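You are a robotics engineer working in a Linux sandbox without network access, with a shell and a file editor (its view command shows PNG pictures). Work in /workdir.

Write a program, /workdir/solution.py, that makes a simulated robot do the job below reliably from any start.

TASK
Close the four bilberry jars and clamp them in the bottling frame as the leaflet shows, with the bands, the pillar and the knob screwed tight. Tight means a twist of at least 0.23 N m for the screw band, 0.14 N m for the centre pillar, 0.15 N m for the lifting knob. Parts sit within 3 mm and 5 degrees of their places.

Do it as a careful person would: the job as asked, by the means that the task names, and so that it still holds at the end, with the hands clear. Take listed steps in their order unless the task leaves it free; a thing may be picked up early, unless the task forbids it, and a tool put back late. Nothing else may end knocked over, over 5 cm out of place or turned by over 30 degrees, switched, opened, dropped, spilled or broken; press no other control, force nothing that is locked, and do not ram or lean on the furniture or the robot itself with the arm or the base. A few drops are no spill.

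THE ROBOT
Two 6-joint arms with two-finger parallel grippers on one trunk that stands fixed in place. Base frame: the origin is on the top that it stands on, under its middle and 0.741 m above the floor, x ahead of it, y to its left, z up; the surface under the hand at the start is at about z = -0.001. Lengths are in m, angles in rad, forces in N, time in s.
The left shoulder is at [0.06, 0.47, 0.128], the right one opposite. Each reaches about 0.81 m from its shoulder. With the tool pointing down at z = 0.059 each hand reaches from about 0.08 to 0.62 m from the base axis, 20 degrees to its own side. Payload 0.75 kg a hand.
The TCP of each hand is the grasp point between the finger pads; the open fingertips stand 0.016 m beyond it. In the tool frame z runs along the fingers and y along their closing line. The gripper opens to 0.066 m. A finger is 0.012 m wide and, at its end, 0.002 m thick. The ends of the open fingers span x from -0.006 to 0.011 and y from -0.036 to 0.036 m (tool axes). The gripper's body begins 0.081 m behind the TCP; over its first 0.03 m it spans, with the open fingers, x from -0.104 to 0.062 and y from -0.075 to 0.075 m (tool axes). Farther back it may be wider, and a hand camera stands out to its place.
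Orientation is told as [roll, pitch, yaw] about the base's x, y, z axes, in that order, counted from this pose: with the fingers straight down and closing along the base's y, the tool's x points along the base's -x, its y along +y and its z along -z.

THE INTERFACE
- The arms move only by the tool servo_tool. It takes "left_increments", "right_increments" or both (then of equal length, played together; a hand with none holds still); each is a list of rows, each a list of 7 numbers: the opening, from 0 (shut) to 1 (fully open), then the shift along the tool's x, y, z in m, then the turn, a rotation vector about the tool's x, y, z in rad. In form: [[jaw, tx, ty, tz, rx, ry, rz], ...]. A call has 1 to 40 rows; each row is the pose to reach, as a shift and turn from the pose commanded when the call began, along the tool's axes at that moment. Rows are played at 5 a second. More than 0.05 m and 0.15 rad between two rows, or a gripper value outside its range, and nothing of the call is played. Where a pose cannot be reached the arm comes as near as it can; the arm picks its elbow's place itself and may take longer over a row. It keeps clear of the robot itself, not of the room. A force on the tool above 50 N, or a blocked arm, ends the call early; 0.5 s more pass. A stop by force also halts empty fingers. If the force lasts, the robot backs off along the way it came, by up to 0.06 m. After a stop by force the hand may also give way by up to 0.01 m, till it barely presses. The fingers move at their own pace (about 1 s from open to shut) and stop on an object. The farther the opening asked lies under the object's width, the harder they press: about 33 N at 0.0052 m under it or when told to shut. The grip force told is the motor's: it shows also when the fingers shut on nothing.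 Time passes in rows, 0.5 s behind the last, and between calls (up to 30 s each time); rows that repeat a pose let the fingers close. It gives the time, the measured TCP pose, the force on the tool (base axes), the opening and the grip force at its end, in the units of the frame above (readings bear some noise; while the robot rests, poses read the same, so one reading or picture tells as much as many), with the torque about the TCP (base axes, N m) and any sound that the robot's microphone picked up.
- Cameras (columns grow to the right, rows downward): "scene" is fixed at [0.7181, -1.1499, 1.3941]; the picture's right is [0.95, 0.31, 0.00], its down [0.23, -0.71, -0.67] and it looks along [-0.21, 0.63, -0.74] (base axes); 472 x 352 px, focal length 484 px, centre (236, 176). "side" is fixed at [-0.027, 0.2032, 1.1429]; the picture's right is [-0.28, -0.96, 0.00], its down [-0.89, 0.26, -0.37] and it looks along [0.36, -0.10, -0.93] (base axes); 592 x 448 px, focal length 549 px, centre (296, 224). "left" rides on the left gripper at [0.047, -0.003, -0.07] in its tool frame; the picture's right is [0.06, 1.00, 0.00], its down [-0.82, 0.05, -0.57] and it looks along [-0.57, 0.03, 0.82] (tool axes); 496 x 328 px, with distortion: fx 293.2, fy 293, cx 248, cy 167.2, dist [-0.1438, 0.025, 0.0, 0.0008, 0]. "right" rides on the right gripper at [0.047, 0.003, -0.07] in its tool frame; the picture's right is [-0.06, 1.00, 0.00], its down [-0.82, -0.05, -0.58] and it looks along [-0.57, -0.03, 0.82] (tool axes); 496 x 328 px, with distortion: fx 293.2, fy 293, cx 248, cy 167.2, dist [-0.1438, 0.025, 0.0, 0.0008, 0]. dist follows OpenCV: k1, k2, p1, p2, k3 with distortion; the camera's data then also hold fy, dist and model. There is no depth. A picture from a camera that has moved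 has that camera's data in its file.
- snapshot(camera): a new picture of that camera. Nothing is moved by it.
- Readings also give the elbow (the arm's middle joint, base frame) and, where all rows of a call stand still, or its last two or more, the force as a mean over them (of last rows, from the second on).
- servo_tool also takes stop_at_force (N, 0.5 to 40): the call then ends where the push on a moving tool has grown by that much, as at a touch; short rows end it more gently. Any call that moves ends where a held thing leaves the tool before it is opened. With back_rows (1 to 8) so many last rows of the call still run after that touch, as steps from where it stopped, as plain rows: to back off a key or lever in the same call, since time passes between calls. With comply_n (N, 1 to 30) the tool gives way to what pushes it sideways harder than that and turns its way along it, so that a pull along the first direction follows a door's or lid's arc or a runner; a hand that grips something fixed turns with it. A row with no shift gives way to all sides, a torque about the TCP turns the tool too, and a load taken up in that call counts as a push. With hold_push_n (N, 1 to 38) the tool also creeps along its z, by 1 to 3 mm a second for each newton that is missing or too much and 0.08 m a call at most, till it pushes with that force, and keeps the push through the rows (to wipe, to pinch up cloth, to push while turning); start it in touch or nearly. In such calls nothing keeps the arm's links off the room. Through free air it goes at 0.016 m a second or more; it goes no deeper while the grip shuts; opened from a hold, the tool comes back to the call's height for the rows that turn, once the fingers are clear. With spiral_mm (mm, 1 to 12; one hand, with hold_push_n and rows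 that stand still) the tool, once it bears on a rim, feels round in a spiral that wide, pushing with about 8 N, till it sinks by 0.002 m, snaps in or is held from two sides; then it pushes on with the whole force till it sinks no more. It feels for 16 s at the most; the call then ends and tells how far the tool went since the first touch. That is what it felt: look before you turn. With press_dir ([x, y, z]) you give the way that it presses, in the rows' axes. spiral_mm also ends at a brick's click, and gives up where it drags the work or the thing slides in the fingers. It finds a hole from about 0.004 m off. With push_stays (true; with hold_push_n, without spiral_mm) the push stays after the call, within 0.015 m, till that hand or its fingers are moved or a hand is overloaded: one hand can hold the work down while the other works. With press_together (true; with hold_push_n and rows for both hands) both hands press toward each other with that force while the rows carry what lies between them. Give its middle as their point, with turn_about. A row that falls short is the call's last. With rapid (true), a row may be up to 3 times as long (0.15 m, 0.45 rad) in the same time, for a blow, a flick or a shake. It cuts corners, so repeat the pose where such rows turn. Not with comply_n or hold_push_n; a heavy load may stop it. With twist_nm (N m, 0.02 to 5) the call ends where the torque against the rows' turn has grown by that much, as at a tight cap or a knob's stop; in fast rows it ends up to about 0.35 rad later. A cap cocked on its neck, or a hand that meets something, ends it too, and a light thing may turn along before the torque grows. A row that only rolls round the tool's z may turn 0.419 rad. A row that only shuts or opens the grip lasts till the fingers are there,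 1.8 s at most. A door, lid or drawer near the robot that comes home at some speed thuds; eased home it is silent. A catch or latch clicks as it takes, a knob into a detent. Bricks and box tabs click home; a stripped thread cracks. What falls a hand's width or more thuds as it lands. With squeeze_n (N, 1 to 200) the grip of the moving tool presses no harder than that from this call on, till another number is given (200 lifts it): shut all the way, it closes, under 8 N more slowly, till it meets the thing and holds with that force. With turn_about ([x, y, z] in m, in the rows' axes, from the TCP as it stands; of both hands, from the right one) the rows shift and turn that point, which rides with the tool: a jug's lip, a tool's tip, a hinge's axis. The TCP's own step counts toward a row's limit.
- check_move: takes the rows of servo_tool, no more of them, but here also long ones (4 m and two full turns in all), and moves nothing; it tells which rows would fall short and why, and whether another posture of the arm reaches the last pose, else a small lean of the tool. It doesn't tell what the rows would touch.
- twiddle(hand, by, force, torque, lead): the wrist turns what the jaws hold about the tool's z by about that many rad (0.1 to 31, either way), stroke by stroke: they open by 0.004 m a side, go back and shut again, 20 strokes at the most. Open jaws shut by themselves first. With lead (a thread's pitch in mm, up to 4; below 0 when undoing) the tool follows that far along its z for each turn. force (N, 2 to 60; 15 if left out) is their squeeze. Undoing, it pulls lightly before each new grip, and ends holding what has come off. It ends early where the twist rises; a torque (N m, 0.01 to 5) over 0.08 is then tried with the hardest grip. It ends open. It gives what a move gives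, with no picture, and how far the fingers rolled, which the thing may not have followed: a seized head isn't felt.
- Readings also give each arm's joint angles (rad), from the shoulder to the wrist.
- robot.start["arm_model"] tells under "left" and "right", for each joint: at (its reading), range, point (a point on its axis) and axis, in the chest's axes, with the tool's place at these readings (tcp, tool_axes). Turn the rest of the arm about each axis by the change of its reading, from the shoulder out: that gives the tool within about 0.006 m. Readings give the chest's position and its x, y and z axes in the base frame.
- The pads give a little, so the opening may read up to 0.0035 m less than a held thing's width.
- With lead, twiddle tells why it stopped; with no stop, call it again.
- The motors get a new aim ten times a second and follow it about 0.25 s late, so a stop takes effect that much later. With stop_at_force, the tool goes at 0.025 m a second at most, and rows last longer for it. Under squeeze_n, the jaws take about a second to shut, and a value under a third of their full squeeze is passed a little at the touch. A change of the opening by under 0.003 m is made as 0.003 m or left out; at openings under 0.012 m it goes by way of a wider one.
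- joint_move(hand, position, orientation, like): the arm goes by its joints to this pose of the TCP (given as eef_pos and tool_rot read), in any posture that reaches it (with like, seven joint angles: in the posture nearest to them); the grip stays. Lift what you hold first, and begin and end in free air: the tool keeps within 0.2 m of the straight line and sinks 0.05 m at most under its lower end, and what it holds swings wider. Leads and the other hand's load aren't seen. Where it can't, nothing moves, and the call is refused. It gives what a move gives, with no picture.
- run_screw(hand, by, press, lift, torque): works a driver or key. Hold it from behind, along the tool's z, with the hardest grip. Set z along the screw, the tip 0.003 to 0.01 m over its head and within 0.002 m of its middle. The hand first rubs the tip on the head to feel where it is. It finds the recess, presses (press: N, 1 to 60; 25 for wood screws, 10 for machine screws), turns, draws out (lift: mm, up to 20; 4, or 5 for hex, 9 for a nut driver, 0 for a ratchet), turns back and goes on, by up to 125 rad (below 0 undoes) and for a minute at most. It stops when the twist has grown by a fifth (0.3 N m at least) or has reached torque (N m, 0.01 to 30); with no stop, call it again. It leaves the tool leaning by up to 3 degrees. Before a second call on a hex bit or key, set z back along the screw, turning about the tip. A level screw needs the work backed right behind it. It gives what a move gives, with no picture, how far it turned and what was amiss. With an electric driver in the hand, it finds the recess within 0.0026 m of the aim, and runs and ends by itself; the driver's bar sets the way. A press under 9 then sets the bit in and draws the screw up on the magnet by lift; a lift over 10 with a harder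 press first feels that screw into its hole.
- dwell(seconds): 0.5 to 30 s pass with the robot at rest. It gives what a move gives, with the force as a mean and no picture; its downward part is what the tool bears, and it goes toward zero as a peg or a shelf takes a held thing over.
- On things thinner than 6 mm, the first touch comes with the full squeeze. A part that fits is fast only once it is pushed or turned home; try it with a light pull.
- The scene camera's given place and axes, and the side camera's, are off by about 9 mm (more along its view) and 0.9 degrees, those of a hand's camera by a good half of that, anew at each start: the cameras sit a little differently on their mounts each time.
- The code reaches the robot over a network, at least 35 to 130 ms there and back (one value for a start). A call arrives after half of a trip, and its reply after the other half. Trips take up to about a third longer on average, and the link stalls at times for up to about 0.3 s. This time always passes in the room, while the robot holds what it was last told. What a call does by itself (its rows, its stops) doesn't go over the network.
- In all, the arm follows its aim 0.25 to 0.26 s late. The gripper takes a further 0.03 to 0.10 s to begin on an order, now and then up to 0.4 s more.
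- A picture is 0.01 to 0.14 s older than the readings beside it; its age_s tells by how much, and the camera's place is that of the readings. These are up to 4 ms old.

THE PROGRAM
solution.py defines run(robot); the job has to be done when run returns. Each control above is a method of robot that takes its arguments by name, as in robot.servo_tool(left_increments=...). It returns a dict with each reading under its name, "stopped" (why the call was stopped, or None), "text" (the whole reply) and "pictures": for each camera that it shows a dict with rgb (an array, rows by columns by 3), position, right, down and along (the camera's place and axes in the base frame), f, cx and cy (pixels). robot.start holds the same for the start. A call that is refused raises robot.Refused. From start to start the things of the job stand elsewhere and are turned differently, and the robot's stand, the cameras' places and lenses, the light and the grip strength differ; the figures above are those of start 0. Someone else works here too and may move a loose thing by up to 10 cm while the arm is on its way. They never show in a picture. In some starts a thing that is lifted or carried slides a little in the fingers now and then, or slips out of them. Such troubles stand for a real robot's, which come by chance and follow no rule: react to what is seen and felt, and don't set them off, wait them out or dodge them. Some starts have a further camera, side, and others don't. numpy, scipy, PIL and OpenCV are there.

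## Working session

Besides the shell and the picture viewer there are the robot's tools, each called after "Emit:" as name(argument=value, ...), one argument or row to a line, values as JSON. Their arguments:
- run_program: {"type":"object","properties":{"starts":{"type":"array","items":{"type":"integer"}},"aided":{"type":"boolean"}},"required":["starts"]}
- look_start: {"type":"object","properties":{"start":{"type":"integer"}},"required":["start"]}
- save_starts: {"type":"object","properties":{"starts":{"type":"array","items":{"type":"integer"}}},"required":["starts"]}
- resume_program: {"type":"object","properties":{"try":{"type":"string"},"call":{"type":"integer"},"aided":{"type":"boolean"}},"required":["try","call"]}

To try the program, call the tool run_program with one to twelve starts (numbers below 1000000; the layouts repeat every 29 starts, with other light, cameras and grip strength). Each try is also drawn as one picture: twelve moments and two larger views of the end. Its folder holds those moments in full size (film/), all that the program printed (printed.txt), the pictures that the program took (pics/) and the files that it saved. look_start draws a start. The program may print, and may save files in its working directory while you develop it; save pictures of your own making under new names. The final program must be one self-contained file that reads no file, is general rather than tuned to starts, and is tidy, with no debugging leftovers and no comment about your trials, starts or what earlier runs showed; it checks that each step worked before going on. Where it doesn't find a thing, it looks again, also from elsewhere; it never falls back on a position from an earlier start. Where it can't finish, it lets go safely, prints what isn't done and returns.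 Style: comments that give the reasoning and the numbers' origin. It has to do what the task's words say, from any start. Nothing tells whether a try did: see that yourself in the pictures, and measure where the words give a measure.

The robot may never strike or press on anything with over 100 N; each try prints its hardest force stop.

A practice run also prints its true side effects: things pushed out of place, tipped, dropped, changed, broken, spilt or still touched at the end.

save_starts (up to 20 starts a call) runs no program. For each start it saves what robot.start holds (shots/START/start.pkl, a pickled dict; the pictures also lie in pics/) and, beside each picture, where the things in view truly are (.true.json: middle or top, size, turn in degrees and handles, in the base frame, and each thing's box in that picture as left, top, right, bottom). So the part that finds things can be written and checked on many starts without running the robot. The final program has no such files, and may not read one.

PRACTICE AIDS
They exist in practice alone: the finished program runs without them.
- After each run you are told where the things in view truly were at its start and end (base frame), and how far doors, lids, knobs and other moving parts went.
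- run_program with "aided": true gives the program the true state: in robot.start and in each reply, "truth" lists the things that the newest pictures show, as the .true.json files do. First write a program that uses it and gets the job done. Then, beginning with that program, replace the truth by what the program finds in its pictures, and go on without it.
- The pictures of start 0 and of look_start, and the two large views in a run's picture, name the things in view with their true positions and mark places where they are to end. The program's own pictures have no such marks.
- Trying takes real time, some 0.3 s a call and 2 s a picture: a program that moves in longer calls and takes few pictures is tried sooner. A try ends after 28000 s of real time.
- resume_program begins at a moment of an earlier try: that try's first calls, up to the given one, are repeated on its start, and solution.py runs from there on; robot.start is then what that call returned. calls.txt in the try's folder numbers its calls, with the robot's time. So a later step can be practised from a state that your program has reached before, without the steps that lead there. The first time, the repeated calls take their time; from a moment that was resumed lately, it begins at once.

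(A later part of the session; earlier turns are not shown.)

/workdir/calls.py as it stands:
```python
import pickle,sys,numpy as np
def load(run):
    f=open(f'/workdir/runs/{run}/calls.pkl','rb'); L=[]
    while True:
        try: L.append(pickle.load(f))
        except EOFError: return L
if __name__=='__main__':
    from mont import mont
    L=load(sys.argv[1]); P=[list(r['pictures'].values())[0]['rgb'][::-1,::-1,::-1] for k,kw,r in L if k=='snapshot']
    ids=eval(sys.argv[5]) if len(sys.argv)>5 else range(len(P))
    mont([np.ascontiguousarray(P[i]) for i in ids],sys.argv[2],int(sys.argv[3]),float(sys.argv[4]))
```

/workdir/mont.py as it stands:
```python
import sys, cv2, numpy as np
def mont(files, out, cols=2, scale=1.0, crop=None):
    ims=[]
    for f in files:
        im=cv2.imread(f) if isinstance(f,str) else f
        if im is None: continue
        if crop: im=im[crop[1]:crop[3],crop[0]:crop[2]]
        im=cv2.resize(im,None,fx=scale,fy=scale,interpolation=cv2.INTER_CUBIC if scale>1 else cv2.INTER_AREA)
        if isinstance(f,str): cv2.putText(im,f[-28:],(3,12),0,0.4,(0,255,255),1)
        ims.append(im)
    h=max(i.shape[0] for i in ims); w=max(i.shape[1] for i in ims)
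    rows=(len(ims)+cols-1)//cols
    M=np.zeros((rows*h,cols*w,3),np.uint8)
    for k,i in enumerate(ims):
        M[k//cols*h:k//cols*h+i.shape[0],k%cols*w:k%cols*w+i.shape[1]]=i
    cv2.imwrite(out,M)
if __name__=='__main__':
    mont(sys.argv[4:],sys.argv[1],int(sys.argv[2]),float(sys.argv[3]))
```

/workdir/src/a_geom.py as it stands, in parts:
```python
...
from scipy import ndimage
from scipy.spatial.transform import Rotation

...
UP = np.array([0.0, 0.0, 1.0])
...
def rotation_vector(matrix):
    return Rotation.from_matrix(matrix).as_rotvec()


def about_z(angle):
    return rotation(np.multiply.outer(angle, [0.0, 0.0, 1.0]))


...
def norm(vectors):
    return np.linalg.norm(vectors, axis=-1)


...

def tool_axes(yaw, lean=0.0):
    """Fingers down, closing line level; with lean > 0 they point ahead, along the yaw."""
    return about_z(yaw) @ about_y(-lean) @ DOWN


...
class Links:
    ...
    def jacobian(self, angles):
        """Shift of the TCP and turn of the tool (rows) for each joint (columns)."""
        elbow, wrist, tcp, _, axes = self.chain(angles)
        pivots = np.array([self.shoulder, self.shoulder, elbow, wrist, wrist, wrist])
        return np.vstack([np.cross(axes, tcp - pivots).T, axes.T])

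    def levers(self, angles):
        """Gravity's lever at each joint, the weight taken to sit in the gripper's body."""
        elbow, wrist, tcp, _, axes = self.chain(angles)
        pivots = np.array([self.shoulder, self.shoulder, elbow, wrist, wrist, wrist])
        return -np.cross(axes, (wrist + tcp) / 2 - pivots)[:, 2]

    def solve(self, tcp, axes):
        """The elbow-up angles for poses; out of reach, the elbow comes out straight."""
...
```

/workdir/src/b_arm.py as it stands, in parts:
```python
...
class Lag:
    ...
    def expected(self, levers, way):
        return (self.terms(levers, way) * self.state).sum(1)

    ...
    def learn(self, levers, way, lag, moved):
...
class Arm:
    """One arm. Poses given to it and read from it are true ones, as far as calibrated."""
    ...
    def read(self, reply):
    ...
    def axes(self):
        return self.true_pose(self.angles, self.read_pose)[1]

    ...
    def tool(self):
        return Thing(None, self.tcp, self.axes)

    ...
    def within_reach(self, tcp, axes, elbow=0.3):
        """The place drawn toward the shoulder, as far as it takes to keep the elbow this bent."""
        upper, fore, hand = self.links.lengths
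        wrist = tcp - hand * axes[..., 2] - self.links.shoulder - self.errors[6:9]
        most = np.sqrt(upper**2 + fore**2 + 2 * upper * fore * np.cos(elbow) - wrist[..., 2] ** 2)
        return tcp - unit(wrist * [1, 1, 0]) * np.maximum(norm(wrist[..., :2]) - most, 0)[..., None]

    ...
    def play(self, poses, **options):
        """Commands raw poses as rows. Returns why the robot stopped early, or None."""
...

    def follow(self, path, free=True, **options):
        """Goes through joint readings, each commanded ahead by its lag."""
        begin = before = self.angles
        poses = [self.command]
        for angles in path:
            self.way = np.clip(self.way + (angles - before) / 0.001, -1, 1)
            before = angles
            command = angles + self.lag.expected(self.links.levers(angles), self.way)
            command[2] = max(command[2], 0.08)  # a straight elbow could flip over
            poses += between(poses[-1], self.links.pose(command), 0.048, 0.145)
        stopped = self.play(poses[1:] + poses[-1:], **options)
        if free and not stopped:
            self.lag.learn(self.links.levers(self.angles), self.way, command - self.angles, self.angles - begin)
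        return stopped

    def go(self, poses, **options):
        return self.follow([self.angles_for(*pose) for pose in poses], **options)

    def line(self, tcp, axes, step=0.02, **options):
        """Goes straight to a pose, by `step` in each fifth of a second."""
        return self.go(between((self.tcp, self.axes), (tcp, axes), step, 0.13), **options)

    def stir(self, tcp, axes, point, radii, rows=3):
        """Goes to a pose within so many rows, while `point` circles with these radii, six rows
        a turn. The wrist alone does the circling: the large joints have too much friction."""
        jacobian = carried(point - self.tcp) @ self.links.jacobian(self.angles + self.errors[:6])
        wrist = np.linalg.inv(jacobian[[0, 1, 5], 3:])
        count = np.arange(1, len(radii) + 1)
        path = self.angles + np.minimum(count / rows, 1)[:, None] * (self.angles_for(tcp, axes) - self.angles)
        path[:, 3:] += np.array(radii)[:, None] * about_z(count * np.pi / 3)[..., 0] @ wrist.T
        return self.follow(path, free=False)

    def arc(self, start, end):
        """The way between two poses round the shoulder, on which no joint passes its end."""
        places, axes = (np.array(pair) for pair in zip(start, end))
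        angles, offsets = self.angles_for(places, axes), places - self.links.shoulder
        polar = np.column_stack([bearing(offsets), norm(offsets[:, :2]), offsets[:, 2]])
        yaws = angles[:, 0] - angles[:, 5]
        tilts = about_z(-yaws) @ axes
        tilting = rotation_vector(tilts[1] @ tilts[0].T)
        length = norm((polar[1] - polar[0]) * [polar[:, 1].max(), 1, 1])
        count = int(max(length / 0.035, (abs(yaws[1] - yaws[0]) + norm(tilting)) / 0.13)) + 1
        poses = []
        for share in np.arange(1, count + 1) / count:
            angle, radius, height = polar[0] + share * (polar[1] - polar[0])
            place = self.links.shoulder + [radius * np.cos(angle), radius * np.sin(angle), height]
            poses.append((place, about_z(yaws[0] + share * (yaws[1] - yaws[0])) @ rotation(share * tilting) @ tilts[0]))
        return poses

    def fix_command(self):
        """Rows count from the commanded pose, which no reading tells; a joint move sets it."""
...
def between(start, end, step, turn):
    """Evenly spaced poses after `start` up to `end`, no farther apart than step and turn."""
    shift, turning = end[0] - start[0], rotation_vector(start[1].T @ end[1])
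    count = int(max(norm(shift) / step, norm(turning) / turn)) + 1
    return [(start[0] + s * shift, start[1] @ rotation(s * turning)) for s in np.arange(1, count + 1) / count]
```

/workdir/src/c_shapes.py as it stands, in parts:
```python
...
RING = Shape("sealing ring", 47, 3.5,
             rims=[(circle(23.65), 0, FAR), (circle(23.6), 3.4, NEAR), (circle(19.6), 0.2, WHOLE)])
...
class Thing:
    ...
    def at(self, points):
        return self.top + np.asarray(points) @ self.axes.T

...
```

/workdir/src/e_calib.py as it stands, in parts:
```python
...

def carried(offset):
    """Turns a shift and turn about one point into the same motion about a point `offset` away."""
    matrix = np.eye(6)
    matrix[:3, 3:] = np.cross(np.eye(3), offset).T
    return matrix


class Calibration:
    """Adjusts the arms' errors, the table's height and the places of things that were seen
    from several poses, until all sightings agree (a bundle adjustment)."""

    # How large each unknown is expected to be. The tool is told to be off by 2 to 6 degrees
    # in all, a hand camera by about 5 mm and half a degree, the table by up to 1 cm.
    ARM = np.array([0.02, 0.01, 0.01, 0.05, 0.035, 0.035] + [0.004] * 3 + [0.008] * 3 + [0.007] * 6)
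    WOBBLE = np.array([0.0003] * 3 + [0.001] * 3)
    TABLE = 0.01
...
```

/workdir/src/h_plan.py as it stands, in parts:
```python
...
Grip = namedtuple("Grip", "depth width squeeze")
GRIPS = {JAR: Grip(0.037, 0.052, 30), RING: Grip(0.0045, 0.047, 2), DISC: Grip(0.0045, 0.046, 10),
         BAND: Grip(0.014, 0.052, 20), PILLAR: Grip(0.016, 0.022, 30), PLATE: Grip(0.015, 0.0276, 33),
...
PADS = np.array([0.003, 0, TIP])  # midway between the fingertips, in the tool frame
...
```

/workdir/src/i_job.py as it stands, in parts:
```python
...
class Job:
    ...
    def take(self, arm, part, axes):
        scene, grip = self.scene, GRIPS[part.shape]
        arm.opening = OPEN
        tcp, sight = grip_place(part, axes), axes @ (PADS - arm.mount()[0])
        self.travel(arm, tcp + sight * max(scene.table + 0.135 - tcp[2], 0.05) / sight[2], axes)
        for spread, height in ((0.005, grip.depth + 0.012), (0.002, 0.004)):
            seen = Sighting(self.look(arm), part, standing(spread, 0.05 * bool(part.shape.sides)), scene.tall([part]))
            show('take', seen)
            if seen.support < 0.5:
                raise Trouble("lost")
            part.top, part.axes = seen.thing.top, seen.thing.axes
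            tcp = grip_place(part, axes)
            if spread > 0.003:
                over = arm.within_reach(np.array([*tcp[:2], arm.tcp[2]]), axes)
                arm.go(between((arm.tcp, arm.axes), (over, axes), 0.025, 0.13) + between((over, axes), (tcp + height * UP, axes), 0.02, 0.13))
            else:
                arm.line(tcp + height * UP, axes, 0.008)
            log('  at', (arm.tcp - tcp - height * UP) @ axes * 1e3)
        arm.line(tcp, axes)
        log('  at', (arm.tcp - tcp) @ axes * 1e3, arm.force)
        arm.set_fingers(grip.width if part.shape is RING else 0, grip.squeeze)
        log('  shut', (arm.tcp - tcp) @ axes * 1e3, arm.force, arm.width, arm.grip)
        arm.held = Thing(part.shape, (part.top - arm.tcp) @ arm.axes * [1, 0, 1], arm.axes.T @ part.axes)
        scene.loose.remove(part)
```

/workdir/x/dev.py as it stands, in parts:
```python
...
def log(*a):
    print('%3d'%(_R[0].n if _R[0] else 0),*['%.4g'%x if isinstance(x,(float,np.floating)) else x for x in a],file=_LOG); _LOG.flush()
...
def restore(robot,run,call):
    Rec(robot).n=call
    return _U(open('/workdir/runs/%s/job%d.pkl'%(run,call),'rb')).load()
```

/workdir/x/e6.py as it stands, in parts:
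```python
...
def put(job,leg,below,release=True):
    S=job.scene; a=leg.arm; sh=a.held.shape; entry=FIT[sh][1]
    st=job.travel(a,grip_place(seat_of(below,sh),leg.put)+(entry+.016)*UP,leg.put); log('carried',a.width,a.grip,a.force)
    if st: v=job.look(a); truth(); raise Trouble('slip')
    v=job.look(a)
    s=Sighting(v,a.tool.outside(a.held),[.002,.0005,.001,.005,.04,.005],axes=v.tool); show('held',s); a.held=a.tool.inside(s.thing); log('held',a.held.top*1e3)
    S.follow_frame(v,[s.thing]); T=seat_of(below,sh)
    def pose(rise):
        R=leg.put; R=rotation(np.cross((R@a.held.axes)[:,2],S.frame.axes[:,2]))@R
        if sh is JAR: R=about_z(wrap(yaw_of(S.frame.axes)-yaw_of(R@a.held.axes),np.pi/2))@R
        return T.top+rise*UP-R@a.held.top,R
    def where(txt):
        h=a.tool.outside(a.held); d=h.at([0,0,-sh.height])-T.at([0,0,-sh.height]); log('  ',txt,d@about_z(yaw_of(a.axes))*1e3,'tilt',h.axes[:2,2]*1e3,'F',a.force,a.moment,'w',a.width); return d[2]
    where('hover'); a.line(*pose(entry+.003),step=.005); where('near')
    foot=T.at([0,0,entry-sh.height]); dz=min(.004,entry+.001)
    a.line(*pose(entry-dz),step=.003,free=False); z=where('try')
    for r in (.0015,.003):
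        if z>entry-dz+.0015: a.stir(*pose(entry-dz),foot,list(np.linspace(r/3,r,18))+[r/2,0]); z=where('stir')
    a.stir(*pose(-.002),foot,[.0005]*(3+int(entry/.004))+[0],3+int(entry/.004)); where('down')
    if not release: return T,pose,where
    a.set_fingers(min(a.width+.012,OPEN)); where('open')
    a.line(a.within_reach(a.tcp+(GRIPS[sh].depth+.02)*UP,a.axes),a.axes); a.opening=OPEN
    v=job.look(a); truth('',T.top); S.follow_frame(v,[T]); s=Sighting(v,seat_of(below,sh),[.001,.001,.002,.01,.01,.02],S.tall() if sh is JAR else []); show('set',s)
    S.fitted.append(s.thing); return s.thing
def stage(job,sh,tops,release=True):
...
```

```bash
cd /workdir && d=$(ls -d runs/* | tail -1); echo $d; grep -v "TRUE.*\(jar\|frame\|disc\|band\|plate\)\|SEE\|  at " $d/log.txt | cut -c1-110;  python3 calls.py ${d#runs/} tmp/a.png 4 .85 "[i for i in range(len(P)) if i%5>2]"
```

```text
runs/016_start0
118 0.19 10 [ 0.1 -1.4  2.1] [ 0.5 -0.2  1.3] [-0.4 -0.   2.2] [ 1.2 -0.2  3.7] [-0.7  0.   1.3]
123 0.05 20 [-0.2  0.2  1. ] [-0.  -0.1  0.7] [-0.2 -0.   0. ] [-0.3 -0.1  2. ] [0.4 0.2 0.9]
128 0.1 10 [0.  0.1 0.5] [-0.  -0.1  0.5] [-0.4  0.1  1.4] [0.4 0.  1.7] [-0.6  0.   1.4]
133 0.39 5 [-0.9 -0.3  0.9] [0.5 0.  1.8] [0.5 0.  2. ] [-0.2  0.1  1.5] [ 0.3 -0.1  1.8]
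138 2 1 [-0.5 -0.1  1.4] [-0.6 -0.   1.8] [-0.1  0.1  2.3] [0.2 0.2 2.2] [ 0.1 -0.3  1.4]
145   shut [-0.15  0.47 -0.75] [2.4 2.5 4.9] 0.0465 4.7
146    [servo_tool] stopped in row 4 (right hand): the held thing left the tool; the commanded pose is now the
146 0.004 [1.7  1.32 4.59] 0.0465 4.7 [-1.2 -1.3  0.5]
147    TRUE  sealing ring [0.312, -0.129, 0.028] [0.025, 0.031] yaw -81 tilt 2 [0.047, 0.047, 0.004]
148    [servo_tool] stopped in row 3 (right hand): the held thing left the tool; the commanded pose is now the
148 0.008 [ 1.61  2.35 13.29] 0.0452 0.2 [-1.3 -3.1 -0.5]
149    TRUE  sealing ring [0.312, -0.128, 0.031] [0.027, 0.034] yaw -82 tilt 3 [0.047, 0.047, 0.004]
150 0.03 [ 1.77  3.81 35.65] 0.0449 0 [-1.1 -0.7 -5. ]
151    TRUE  sealing ring [0.318, -0.127, 0.023] [0.004, 0.042] yaw -91 tilt 33 [0.047, 0.047, 0.004]
153 [0.91 2.88 6.07]
161   shut [1.54 0.59 0.36] [-6.4 -6.8  1.3] 0.0459 12.8
162 0.004 [-1.05 -0.18  2.89] 0.0459 12.4 [ 9.3  9.2 -0.8]
163    TRUE  sealing ring [0.383, -0.119, 0.027] [0.025, 0.029] yaw -82 tilt 0 [0.047, 0.047, 0.004]
164    [servo_tool] stopped in row 3 (right hand): the held thing left the tool; the commanded pose is now the
164 0.008 [0.35 2.01 7.56] 0.0449 9.5 [-3.1 -3.4  0.2]
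165    TRUE  sealing ring [0.384, -0.117, 0.028] [0.025, 0.031] yaw -84 tilt 2 [0.047, 0.047, 0.004]
166    [servo_tool] stopped in row 3 (right hand): the held thing left the tool; the commanded pose is now the
166 0.03 [ 2.48  3.08 14.41] 0.0442 0 [-4.3 -4.5 -2.8]
167    TRUE  sealing ring [0.384, -0.116, 0.026] [0.02, 0.031] yaw -84 tilt 7 [0.047, 0.047, 0.004]
169 [-0.05  1.31  2.41]
177   shut [-0.36  1.23 -1.33] [2.1 3.  4.1] 0.0455 32.3
178    [servo_tool] stopped in row 4 (right hand): the held thing left the tool; the commanded pose is now the
178 0.004 [2.34 1.81 8.46] 0.0406 0.4 [-1.8 -1.5 -2.4]
179    TRUE  sealing ring [0.457, -0.105, 0.029] [0.027, 0.031] yaw -90 tilt 0 [0.047, 0.047, 0.004]
180 0.008 [-2.88 -2.23  6.12] 0.0446 20.2 [10.7  9.6 -0.5]
181    TRUE  sealing ring [0.453, -0.109, 0.029] [0.024, 0.033] yaw -90 tilt 5 [0.047, 0.047, 0.004]
182    [servo_tool] stopped in row 4 (right hand): the held thing left the tool; the commanded pose is now the
182 0.03 [-1.11 -1.26 11.55] 0.0436 9.9 [2.3 0.5 0.5]
183    TRUE  sealing ring [0.455, -0.108, 0.029] [0.023, 0.035] yaw -90 tilt 8 [0.047, 0.047, 0.004]
185 [1.18 1.08 6.74]
193   shut [0.05 0.77 2.57] [-5.4 -4.4  0.4] 0.0442 4.9
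194 0.004 [-0.44  0.86  3.44] 0.0442 4.3 [-3.1 -2.5 -4. ]
195    TRUE  sealing ring [0.531, -0.097, 0.028] [0.026, 0.03] yaw -83 tilt 0 [0.047, 0.047, 0.004]
196    [servo_tool] stopped in row 4 (right hand): the held thing left the tool; the commanded pose is now the
196 0.008 [-0.87  0.58  6.2 ] 0.0429 0.6 [-7.9 -6.  -1.4]
197    TRUE  sealing ring [0.53, -0.097, 0.03] [0.025, 0.035] yaw -84 tilt 5 [0.047, 0.047, 0.004]
198 0.03 [-1.22  1.45 26.17] 0.0429 0.5 [ 1.1  0.9 -4.5]
199    TRUE  sealing ring [0.53, -0.097, 0.05] [0.045, 0.055] yaw -84 tilt 7 [0.047, 0.047, 0.004]
201 [-0.6   0.14 -1.28]
```

View /workdir/tmp/a.png

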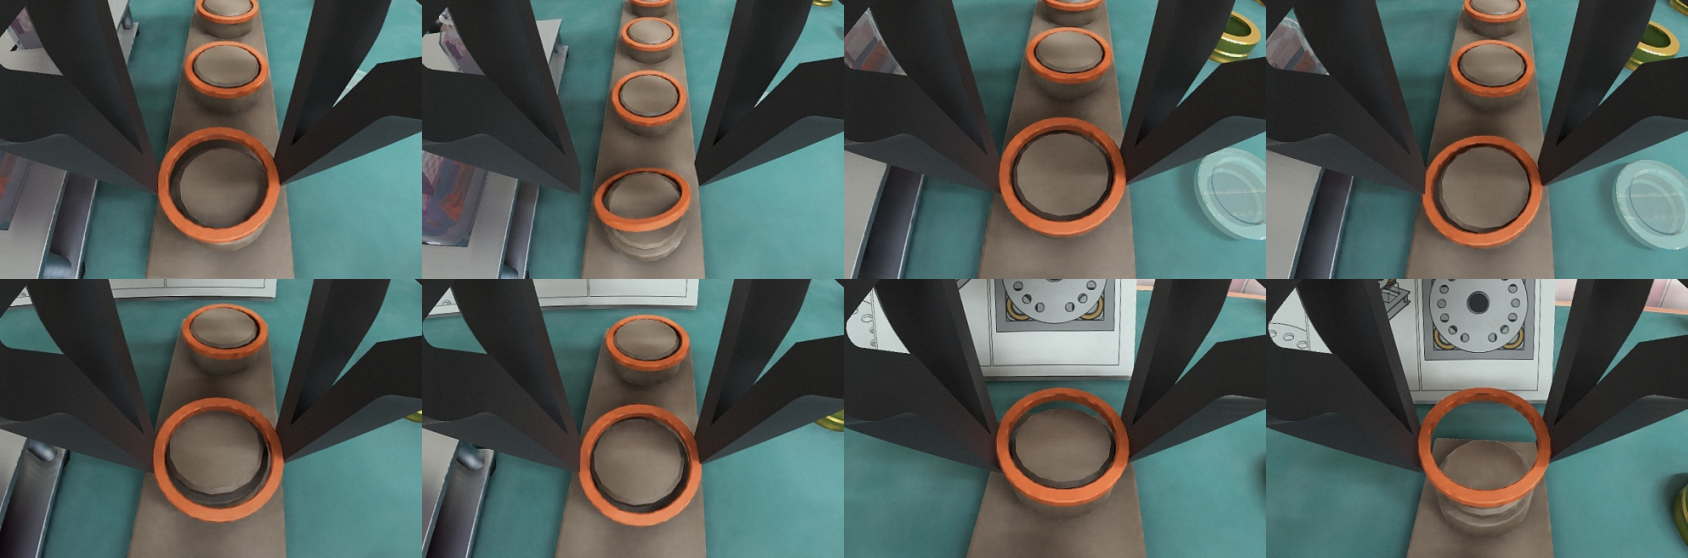

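```bash
cd /workdir
python3 - <<'E'
s=open('src/b_arm.py').read()
a=s.index("    def follow"); b=s.index("    def go(")
s=s[:a]+'''    def follow(self, path, free=True, extra=0.0, **options):
        """Goes through joint readings, each commanded ahead by its lag and by `extra`."""
        begin = before = self.angles
        poses = [self.command]
        for angles in path:
            self.way = np.clip(self.way + (angles - before) / 0.001, -1, 1)
            before = angles
            command = angles + self.lag.expected(self.links.levers(angles), self.way) + extra
            command[2] = max(command[2], 0.08)  # a straight elbow could flip over
            poses += between(poses[-1], self.links.pose(command), 0.048, 0.145)
        stopped = self.play(poses[1:] + poses[-1:], **options)
        if free and not stopped:
            self.lag.learn(self.links.levers(self.angles), self.way, command - self.angles, self.angles - begin)
        return stopped

    def nudge(self, changes, **options):
        """Moves the joints by small changes. Whatever lag or push they have now is kept."""
        lag = self.links.solve(*self.command) - self.angles
        return self.follow(self.angles + changes, False, lag - self.lag.expected(self.links.levers(self.angles), self.way),
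                           **options)

    def motion_at(self, point):
        """How each joint shifts a point of the tool (given in the tool frame) and turns it."""
        return carried(self.axes @ point) @ self.links.jacobian(self.angles + self.errors[:6])

    def creep(self, tcp, axes, point, step=0.002):
        """A short, exact move further down, which brings `point` of the tool where this pose has it.

        No joint with much friction turns back, for that would miss by a millimetre or two;
        the wrist makes up for it, at the price of a slight tilt.
        """
        weights = np.array([1, 1, 0.3, 0.01, 0.01, 0.01])
        miss = np.concatenate([tcp + axes @ point - self.tool.at(point), rotation_vector(axes @ self.axes.T)])
        sticky, free = np.array([0, 1, 1, 0, 1, 0]) * self.way, np.array([1e-6, 1, 1, 1, 1, 1])
        change = lsq_linear(weights[:, None] * self.motion_at(point), weights * miss,
                            (-free * (sticky <= 0), free * (sticky >= 0)), "bvls", 1e-14).x
        rows = int(norm(miss[:3]) / step) + 1
        return self.nudge(np.arange(1, rows + 1)[:, None] / rows * change)

    def stir(self, point, radii, sink=0.0):
        """Lets a point of the tool circle with these radii, six rows a turn, while it sinks.
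        The wrist alone does the circling."""
        motion, count = self.motion_at(point), np.arange(1, len(radii) + 1)
        changes = count[:, None] / len(radii) * np.linalg.solve(motion, [0, 0, -sink, 0, 0, 0])
        circling = np.array(radii)[:, None] * about_z(count * np.pi / 3)[..., 0]
        changes[:, 3:] += circling @ np.linalg.inv(motion[[0, 1, 5], 3:]).T
        return self.nudge(changes)

'''+s[b:]
a=s.index("    def stir(self, tcp"); b=s.index("    def arc(")
s=s[:a]+s[b:]
open('src/b_arm.py','w').write(s)
s=open('src/a_geom.py').read()
s=s.replace("from scipy.spatial","from scipy.optimize import lsq_linear\nfrom scipy.spatial")
c=open('src/e_calib.py').read(); a=c.index("def carried"); b=c.index("class Calibration")
s=s.replace("def tool_axes",c[a:b]+"def tool_axes"); open('src/e_calib.py','w').write(c[:a]+c[b:])
open('src/a_geom.py','w').write(s)
s=open('src/i_job.py').read()
s=s.replace("arm.line(tcp + height * UP, axes, 0.008)","arm.creep(tcp + height * UP, axes, PADS, 0.008)").replace("        arm.line(tcp, axes)\n","        arm.creep(tcp, axes, PADS)\n")
s=s.replace("        scene.loose.remove(part)\n","""        scene.loose.remove(part)
        stopped = arm.go([(arm.within_reach(arm.tcp + height * UP, axes), arm.axes) for height in (0.012, 0.03, 0.05)])
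        if stopped:
            arm.fix_command()
        log('  lifted', (arm.tcp - tcp) @ axes * 1e3, arm.force, arm.width, arm.grip)
""")
open('src/i_job.py','w').write(s)
s=open('x/e6.py').read()
a=s.index("    where('hover')"); b=s.index("    if not release")
s=s[:a]+'''    z=where('hover'); foot=a.held.at([0,0,-sh.height]); dz=min(.004,entry+.001)
    if z<entry+.013: a.line(*pose(entry+.018))
    a.line(*pose(entry+.008),step=.005); where('near')
    for h in (.003,.001): a.creep(*pose(entry+h),foot); where('creep')
    a.creep(*pose(entry-dz),foot); z=where('try')
    for r in (.0015,.003):
        if z>entry-dz+.0015 and sh is not RING: a.stir(foot,list(np.linspace(r/3,r,18))+[r/2,0],.001); z=where('stir')
    if z>.001: a.stir(foot,[.0005]*(3+int(entry/.004))+[0],z+.001); where('down')
'''+s[b:]
s=s.replace("[.002,.0005,.001,.005,.04,.005],axes","[.002,.0005,.001,.005,.04,.005] if sh is not RING else [.002,.0005,.003,.05,.12,0],axes")
open('x/e6.py','w').write(s)
s=open('src/h_plan.py').read()
s=s.replace("RING: Grip(0.0045, 0.047, 2)","RING: Grip(0.012, 0.043, 200)")
open('src/h_plan.py','w').write(s)
E
cat > x/r.py <<'E'
def run(robot):
    job=restore(robot,'011_start0',111); S=job.scene
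    stage(job,RING,job.tops)
E
./mk.sh x/dev.py x/e6.py x/r.py
```

```text
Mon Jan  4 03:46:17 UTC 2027
```

Emit:
resume_program(
  try="011_start0",
  call=111,
  aided=true,
)

```text
start 0: the program ran to its end; ended at 329 s after 79 calls; force stops 2, the hardest at 54 N; side effects: none; picture: runs/017_start0/film.png
truly, at the start (base frame, m): bottling frame middle [0.336, 0.044, 0.022], turned -77.0 degrees; bilberry jar middle [0.097, 0.101, 0.039], turned -65.0 degrees; sealing ring middle [0.311, -0.131, 0.025], turned -82.0 degrees; glass disc middle [0.398, -0.201, 0.005], turned -79.0 degrees; bilberry jar middle [0.37, 0.318, 0.039], turned 172.0 degrees; sealing ring middle [0.384, -0.12, 0.025], turned -82.0 degrees; glass disc middle [0.136, -0.07, 0.005], turned -42.0 degrees; bilberry jar middle [0.463, 0.28, 0.039], turned -136.0 degrees; sealing ring middle [0.458, -0.109, 0.025], turned -82.0 degrees; glass disc middle [0.35, -0.382, 0.005], turned -72.0 degrees; bilberry jar middle [0.172, 0.299, 0.039], turned -47.0 degrees; sealing ring middle [0.531, -0.099, 0.025], turned -82.0 degrees; glass disc middle [0.551, -0.341, 0.005], turned -145.0 degrees; keeper plate middle [0.283, 0.486, 0.01], turned 81.0 degrees; screw band middle [0.438, -0.327, 0.009], turned 119.0 degrees; screw band middle [0.172, -0.173, 0.009], turned -28.0 degrees
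truly, at the end (base frame, m): bottling frame middle [0.341, 0.045, 0.022], turned -76.0 degrees; bilberry jar middle [0.382, 0.113, 0.046], turned -166.0 degrees; sealing ring middle [0.357, -0.022, 0.035], turned -58.0 degrees; glass disc middle [0.398, -0.201, 0.005], turned -79.0 degrees; bilberry jar middle [0.301, -0.023, 0.046], turned 104.0 degrees; sealing ring middle [0.303, -0.027, 0.087], turned 0.0 degrees; glass disc middle [0.136, -0.07, 0.005], turned -42.0 degrees; bilberry jar middle [0.273, 0.085, 0.046], turned 104.0 degrees; sealing ring middle [0.227, 0.035, 0.02], turned -68.0 degrees; glass disc middle [0.35, -0.382, 0.005], turned -72.0 degrees; bilberry jar middle [0.409, 0.004, 0.046], turned -76.0 degrees; sealing ring middle [0.502, -0.161, 0.001], turned 77.0 degrees; glass disc middle [0.551, -0.341, 0.005], turned -145.0 degrees; keeper plate middle [0.283, 0.486, 0.01], turned 81.0 degrees; screw band middle [0.438, -0.327, 0.009], turned 119.0 degrees; screw band middle [0.172, -0.173, 0.009], turned -28.0 degrees
```

```bash
cd /workdir && d=$(ls -d runs/* | tail -1); echo $d; grep -v "TRUE.*\(frame\|disc\|band\|plate\)\|take\|SAVED" $d/log.txt | tr -s ' ' | cut -c1-100;  python3 mont.py tmp/a.png 4 .45 $(grep "SEE.*\(held\|set\)" $d/log.txt | awk -v d=$d '{printf "%s/seen/%03d.jpg ",d,$3}')
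```

```text
runs/017_start0
111 ===== sealing ring right lean 0 cost 13.24
115 at [ 0.48 -1.03 1.6 ]
117 at [1.18 0.41 0.54]
118 at [ 0.85 -0.34 -0.64] [-0.8 0.6 3.2]
119 shut [ 0.5 -0.4 1.72] [ 0.2 -0.5 3.7] 0.0446 9.4
120 [servo_tool] stopped in row 4 (right hand): the held thing left the tool; the commanded pose is 
121 lifted [ 0.95 1.03 -44.4 ] [2.6 3.3 1.1] 0.0416 1
122 carried 0.0416 0.4 [2.5 2.1 4. ]
123 SEE 3 held sealing ring sup 0.75 seen 0.86 d [-1. -0.18 5.56] [-20.82 -92.68 -0. ]
123 held [ 1.5 -0.18 7.84]
123 SEE 4 frame bottling frame sup 0.96 seen 0.21 d [ 2.01 -0.18 -1.49] [-0.57 0.59 2.26]
123 hover [ 3.99 1.79 14.76] tilt [ 45.35 -77.51] F [2.5 2.1 4. ] [-0.17 0.11 0. ] w 0.0416
125 near [0.2 1.45 9.46] tilt [1.05 5.67] F [1.1 2.2 4.2] [-0.2 0.04 -0.02] w 0.0416
126 creep [-0.24 0.36 4.81] tilt [-2.89 7.44] F [0.7 3.3 3.3] [-0.19 0.11 -0.05] w 0.0416
127 creep [ 0.88 -0.33 3.18] tilt [-6.33 1.15] F [ 4.2 8.4 11.5] [-0.24 0.36 -0.06] w 0.0416
128 try [ 0.82 -0.48 3.24] tilt [-9.17 -6.91] F [ 3.8 8.4 16.1] [-0.26 0.45 0.03] w 0.0419
129 down [ 0.86 -0.54 3.32] tilt [-11.85 -12. ] F [ 2.3 7. 19.4] [-0.32 0.52 0.01] w 0.0419
130 open [ 0.87 -2.1 3.75] tilt [-18.75 -17.14] F [ 5.2 9.4 19.3] [-0.3 0.6 -0.07] w 0.0538
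132 TRUE bilberry jar [0.295, -0.026, 0.046] [0.006, 0.087] yaw 103 tilt 0 [0.052, 0.052, 0.081]
132 TRUE sealing ring [0.297, -0.03, 0.087] [0.082, 0.093] yaw 1 tilt 7 [0.047, 0.047, 0.004]
132 SEE 5 frame bottling frame sup 0.99 seen 0.30 d [-0.27 0.35 -0.96] [-0.42 1.57 -2.03]
132 SEE 6 set sealing ring sup 0.90 seen 1.00 d [ 2.62 -1.66 1.17] [ 0.11 -7.23 0.32]
132 ===== sealing ring right lean 0.1 cost 19.03
135 at [ 0.98 -1.12 -2.61]
137 at [-0.1 0.67 0.96]
138 at [0.2 0.12 0.83] [0. 2.3 3.7]
139 shut [ 0.07 -0.35 1.34] [-1.7 -2.1 3.1] 0.0442 9.1
140 [servo_tool] stopped in row 4 (right hand): the held thing left the tool; the commanded pose is 
141 lifted [ -5.32 0.43 -45.84] [-2.6 -4.5 -2.4] 0.0416 0
142 carried 0.0419 0.5 [2.6 4. 4.7]
143 SEE 9 held sealing ring sup 0.75 seen 0.83 d [-0.68 -0.74 5.59] [ -37.16 -193.63 -0. ]
143 held [ 1.05 -0.74 8.31]
143 SEE 10 frame bottling frame sup 0.00 seen 0.03 d [0. 0. 0.] [0. 0. 0.]
143 hover [ 3.15 0.19 10.12] tilt [-176.28 -85.31] F [2.6 4. 4.7] [-0.24 0.08 -0.03] w 0.0419
145 near [-25.72 -18.4 2.82] tilt [23.48 38.16] F [-2.6 -1.6 2.4] [0.01 0.1 0.02] w 0.0416
146 creep [-1.48 -1.76 -0.78] tilt [-63.89 -67.11] F [-3.7 -3.7 -0.5] [ 0.08 -0.02 0.09] w 0.0416
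147 creep [-1.5 -1.73 -0.74] tilt [-61.46 -68.54] F [-4.2 -3.6 0.5] [ 0.03 -0.12 -0.03] w 0.0416
148 try [-1.57 -0.53 -8.3 ] tilt [-58.39 -69.63] F [3.4 8.1 6.6] [-0.32 0.14 -0.1 ] w 0.0429
149 open [ 0.39 -0.99 -11.31] tilt [-59.51 -73.28] F [-4.2 -5.4 -3.1] [ 0.18 -0.13 -0.02] w 0.0551
151 TRUE bilberry jar [0.408, 0.0, 0.046] [0.006, 0.087] yaw -76 tilt 0 [0.052, 0.052, 0.081]
151 SEE 11 frame bottling frame sup 0.88 seen 0.10 d [-3.48 -1.35 -1.12] [ 0.48 -0.27 -10.08]
151 SEE 12 set sealing ring sup 0.46 seen 0.96 d [0.34 0.43 2.46] [-0.64 4.49 0.08]
151 ===== sealing ring right lean 0.2 cost 19.19
154 at [-1.03 -0.15 -1.83]
156 at [ 1.7 -1.08 0.21]
157 at [1.3 0.77 0.05] [-0.5 0.1 2.8]
158 shut [1.15 0.97 1.86] [-2.5 -2. 4.6] 0.0446 10.1
159 [servo_tool] stopped in row 4 (right hand): the held thing left the tool; the commanded pose is 
160 lifted [ -8.35 1.19 -43.55] [-1. -1.2 -1.3] 0.0416 1
161 carried 0.0416 0.9 [ 7.7 18. 2.8]
162 SEE 15 held sealing ring sup 0.60 seen 0.86 d [-0.15 -0.18 5.63] [ -0.97 -281.59 -0. ]
162 held [-0.67 -0.18 8.01]
162 SEE 16 frame bottling frame sup 1.00 seen 0.06 d [-0.61 -0.41 -1.02] [-0.56 -0.66 -2.93]
162 hover [ 2.73 2.1 11.87] tilt [ 71.37 -257.13] F [ 7.7 18. 2.8] [-0.23 0.08 0.03] w 0.0416
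164 near [-20.8 19.33 5.59] tilt [10.7 16.47] F [-3. -5.3 17.2] [ 0.28 -0.33 0.09] w 0.0413
165 [servo_tool] stops so far: 1, the hardest at 53 N stopped in row 11 (right hand): the force on t
165 creep [-18.61 19.62 5.07] tilt [-12. 13.73] F [2.2 9.3 6.8] [-0.21 -0.12 0. ] w 0.0432
166 [servo_tool] stops so far: 1, the hardest at 53 N 
166 creep [-14.98 15.84 4.21] tilt [-45.51 1.77] F [-2.9 4.6 35.3] [-0.15 -0.45 -0.01] w 0.0426
167 [servo_tool] stops so far: 2, the hardest at 54 N stopped in row 7 (right hand): the force on th
167 try [-15.26 16.33 3.79] tilt [-56.33 13.64] F [0.5 4.6 5.6] [-0.21 -0.07 -0.03] w 0.0432
168 [servo_tool] stops so far: 2, the hardest at 54 N 
168 down [-17.51 18.73 4.04] tilt [-54.26 8.56] F [ 5.3 19.2 3.4] [-0.21 0.01 -0.03] w 0.0436
169 [servo_tool] stops so far: 2, the hardest at 54 N 
169 open [-17.75 19.02 4.34] tilt [-53.56 9.79] F [-0.7 0.6 -1.3] [ 0.15 -0.05 0.02] w 0.0554
170 [servo_tool] stops so far: 2, the hardest at 54 N 
171 TRUE bilberry jar [0.272, 0.079, 0.046] [0.006, 0.087] yaw 105 tilt 0 [0.052, 0.052, 0.081]
171 SEE 17 frame bottling frame sup 0.88 seen 0.22 d [ 1.69 1.74 -0.89] [ 0.67 -1.25 -9.9 ]
171 SEE 18 set sealing ring sup 0.49 seen 0.94 d [-0.21 0.39 1.83] [-2.7 2.5 -0.28]
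171 ===== sealing ring right lean 0.5 cost 33.89
172 [joint_move] stops so far: 2, the hardest at 54 N 
173 [servo_tool] stops so far: 2, the hardest at 54 N 
175 [servo_tool] stops so far: 2, the hardest at 54 N 
175 at [4.83 0.31 3.69]
177 [servo_tool] stops so far: 2, the hardest at 54 N 
177 at [ 0.94 -0. 1.25]
178 [servo_tool] stops so far: 2, the hardest at 54 N 
178 at [1.4 0.57 0.74] [-1.1 0.6 3. ]
179 [servo_tool] stops so far: 2, the hardest at 54 N stopped in row 2 (right hand): the held thing 
179 shut [1.17 0.47 0.73] [-2.1 -1.1 0.4] 0.0429 31.8
180 [servo_tool] stops so far: 2, the hardest at 54 N 
180 lifted [-25.05 1.36 -42.76] [-1.2 -1.4 -6.4] 0.0413 26.6
181 [servo_tool] stops so far: 2, the hardest at 54 N 
181 carried 0.0436 0.2 [6.3 9.2 3. ]
182 SEE 21 held sealing ring sup 0.23 seen 0.91 d [ 0.07 0.2 -7.54] [-31.2 13.44 0. ]
182 held [-3.85 0.2 -2.79]
182 SEE 22 frame bottling frame sup 0.00 seen 0.05 d [0. 0. 0.] [0. 0. 0.]
182 hover [-2.98 0.87 33.81] tilt [15.13 10.43] F [6.3 9.2 3. ] [-0.2 0.06 0.04] w 0.0436
183 [servo_tool] stops so far: 2, the hardest at 54 N 
183 near [ 1.83 -0.09 18.36] tilt [-13.59 -12.11] F [10.7 16.9 5. ] [-0.24 0.16 0.02] w 0.0436
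184 [servo_tool] stops so far: 2, the hardest at 54 N 
184 creep [ 1.46 0.06 18.45] tilt [-17.94 -22.39] F [ 7. 11.3 6.7] [-0.24 0.26 0.07] w 0.0436
185 [servo_tool] stops so far: 2, the hardest at 54 N 
185 creep [ 1.06 -0.47 18.22] tilt [-24.58 -37.03] F [ 8.3 13.4 12.2] [-0.22 0.34 0.08] w 0.0436
186 [servo_tool] stops so far: 2, the hardest at 54 N 
186 try [ 0.58 -0.01 18.76] tilt [-37.13 -61.47] F [-1.3 -4.8 15.3] [ 0.12 0.27 -0.04] w 0.0432
187 [servo_tool] stops so far: 2, the hardest at 54 N 
187 down [ 5.17 -2.33 18.59] tilt [-42.68 -98.79] F [ 6.5 4.5 42. ] [-0.39 1.22 0.41] w 0.0439
188 [servo_tool] stops so far: 2, the hardest at 54 N 
188 open [ 4.7 -7.29 19.31] tilt [ -47.02 -105.37] F [ 9.3 9.3 36.1] [-0.17 1.07 0.14] w 0.0551
189 [servo_tool] stops so far: 2, the hardest at 54 N 
190 TRUE bilberry jar [0.382, 0.113, 0.046] [0.006, 0.087] yaw -166 tilt 0 [0.052, 0.052, 0.081]
190 SEE 23 frame bottling frame sup 0.00 seen 0.00 d [0. 0. 0.] [0. 0. 0.]
190 SEE 24 set sealing ring sup 0.53 seen 0.60 d [ 0.91 -0.53 1.67] [ 1.87 0.85 -1.6 ]
```

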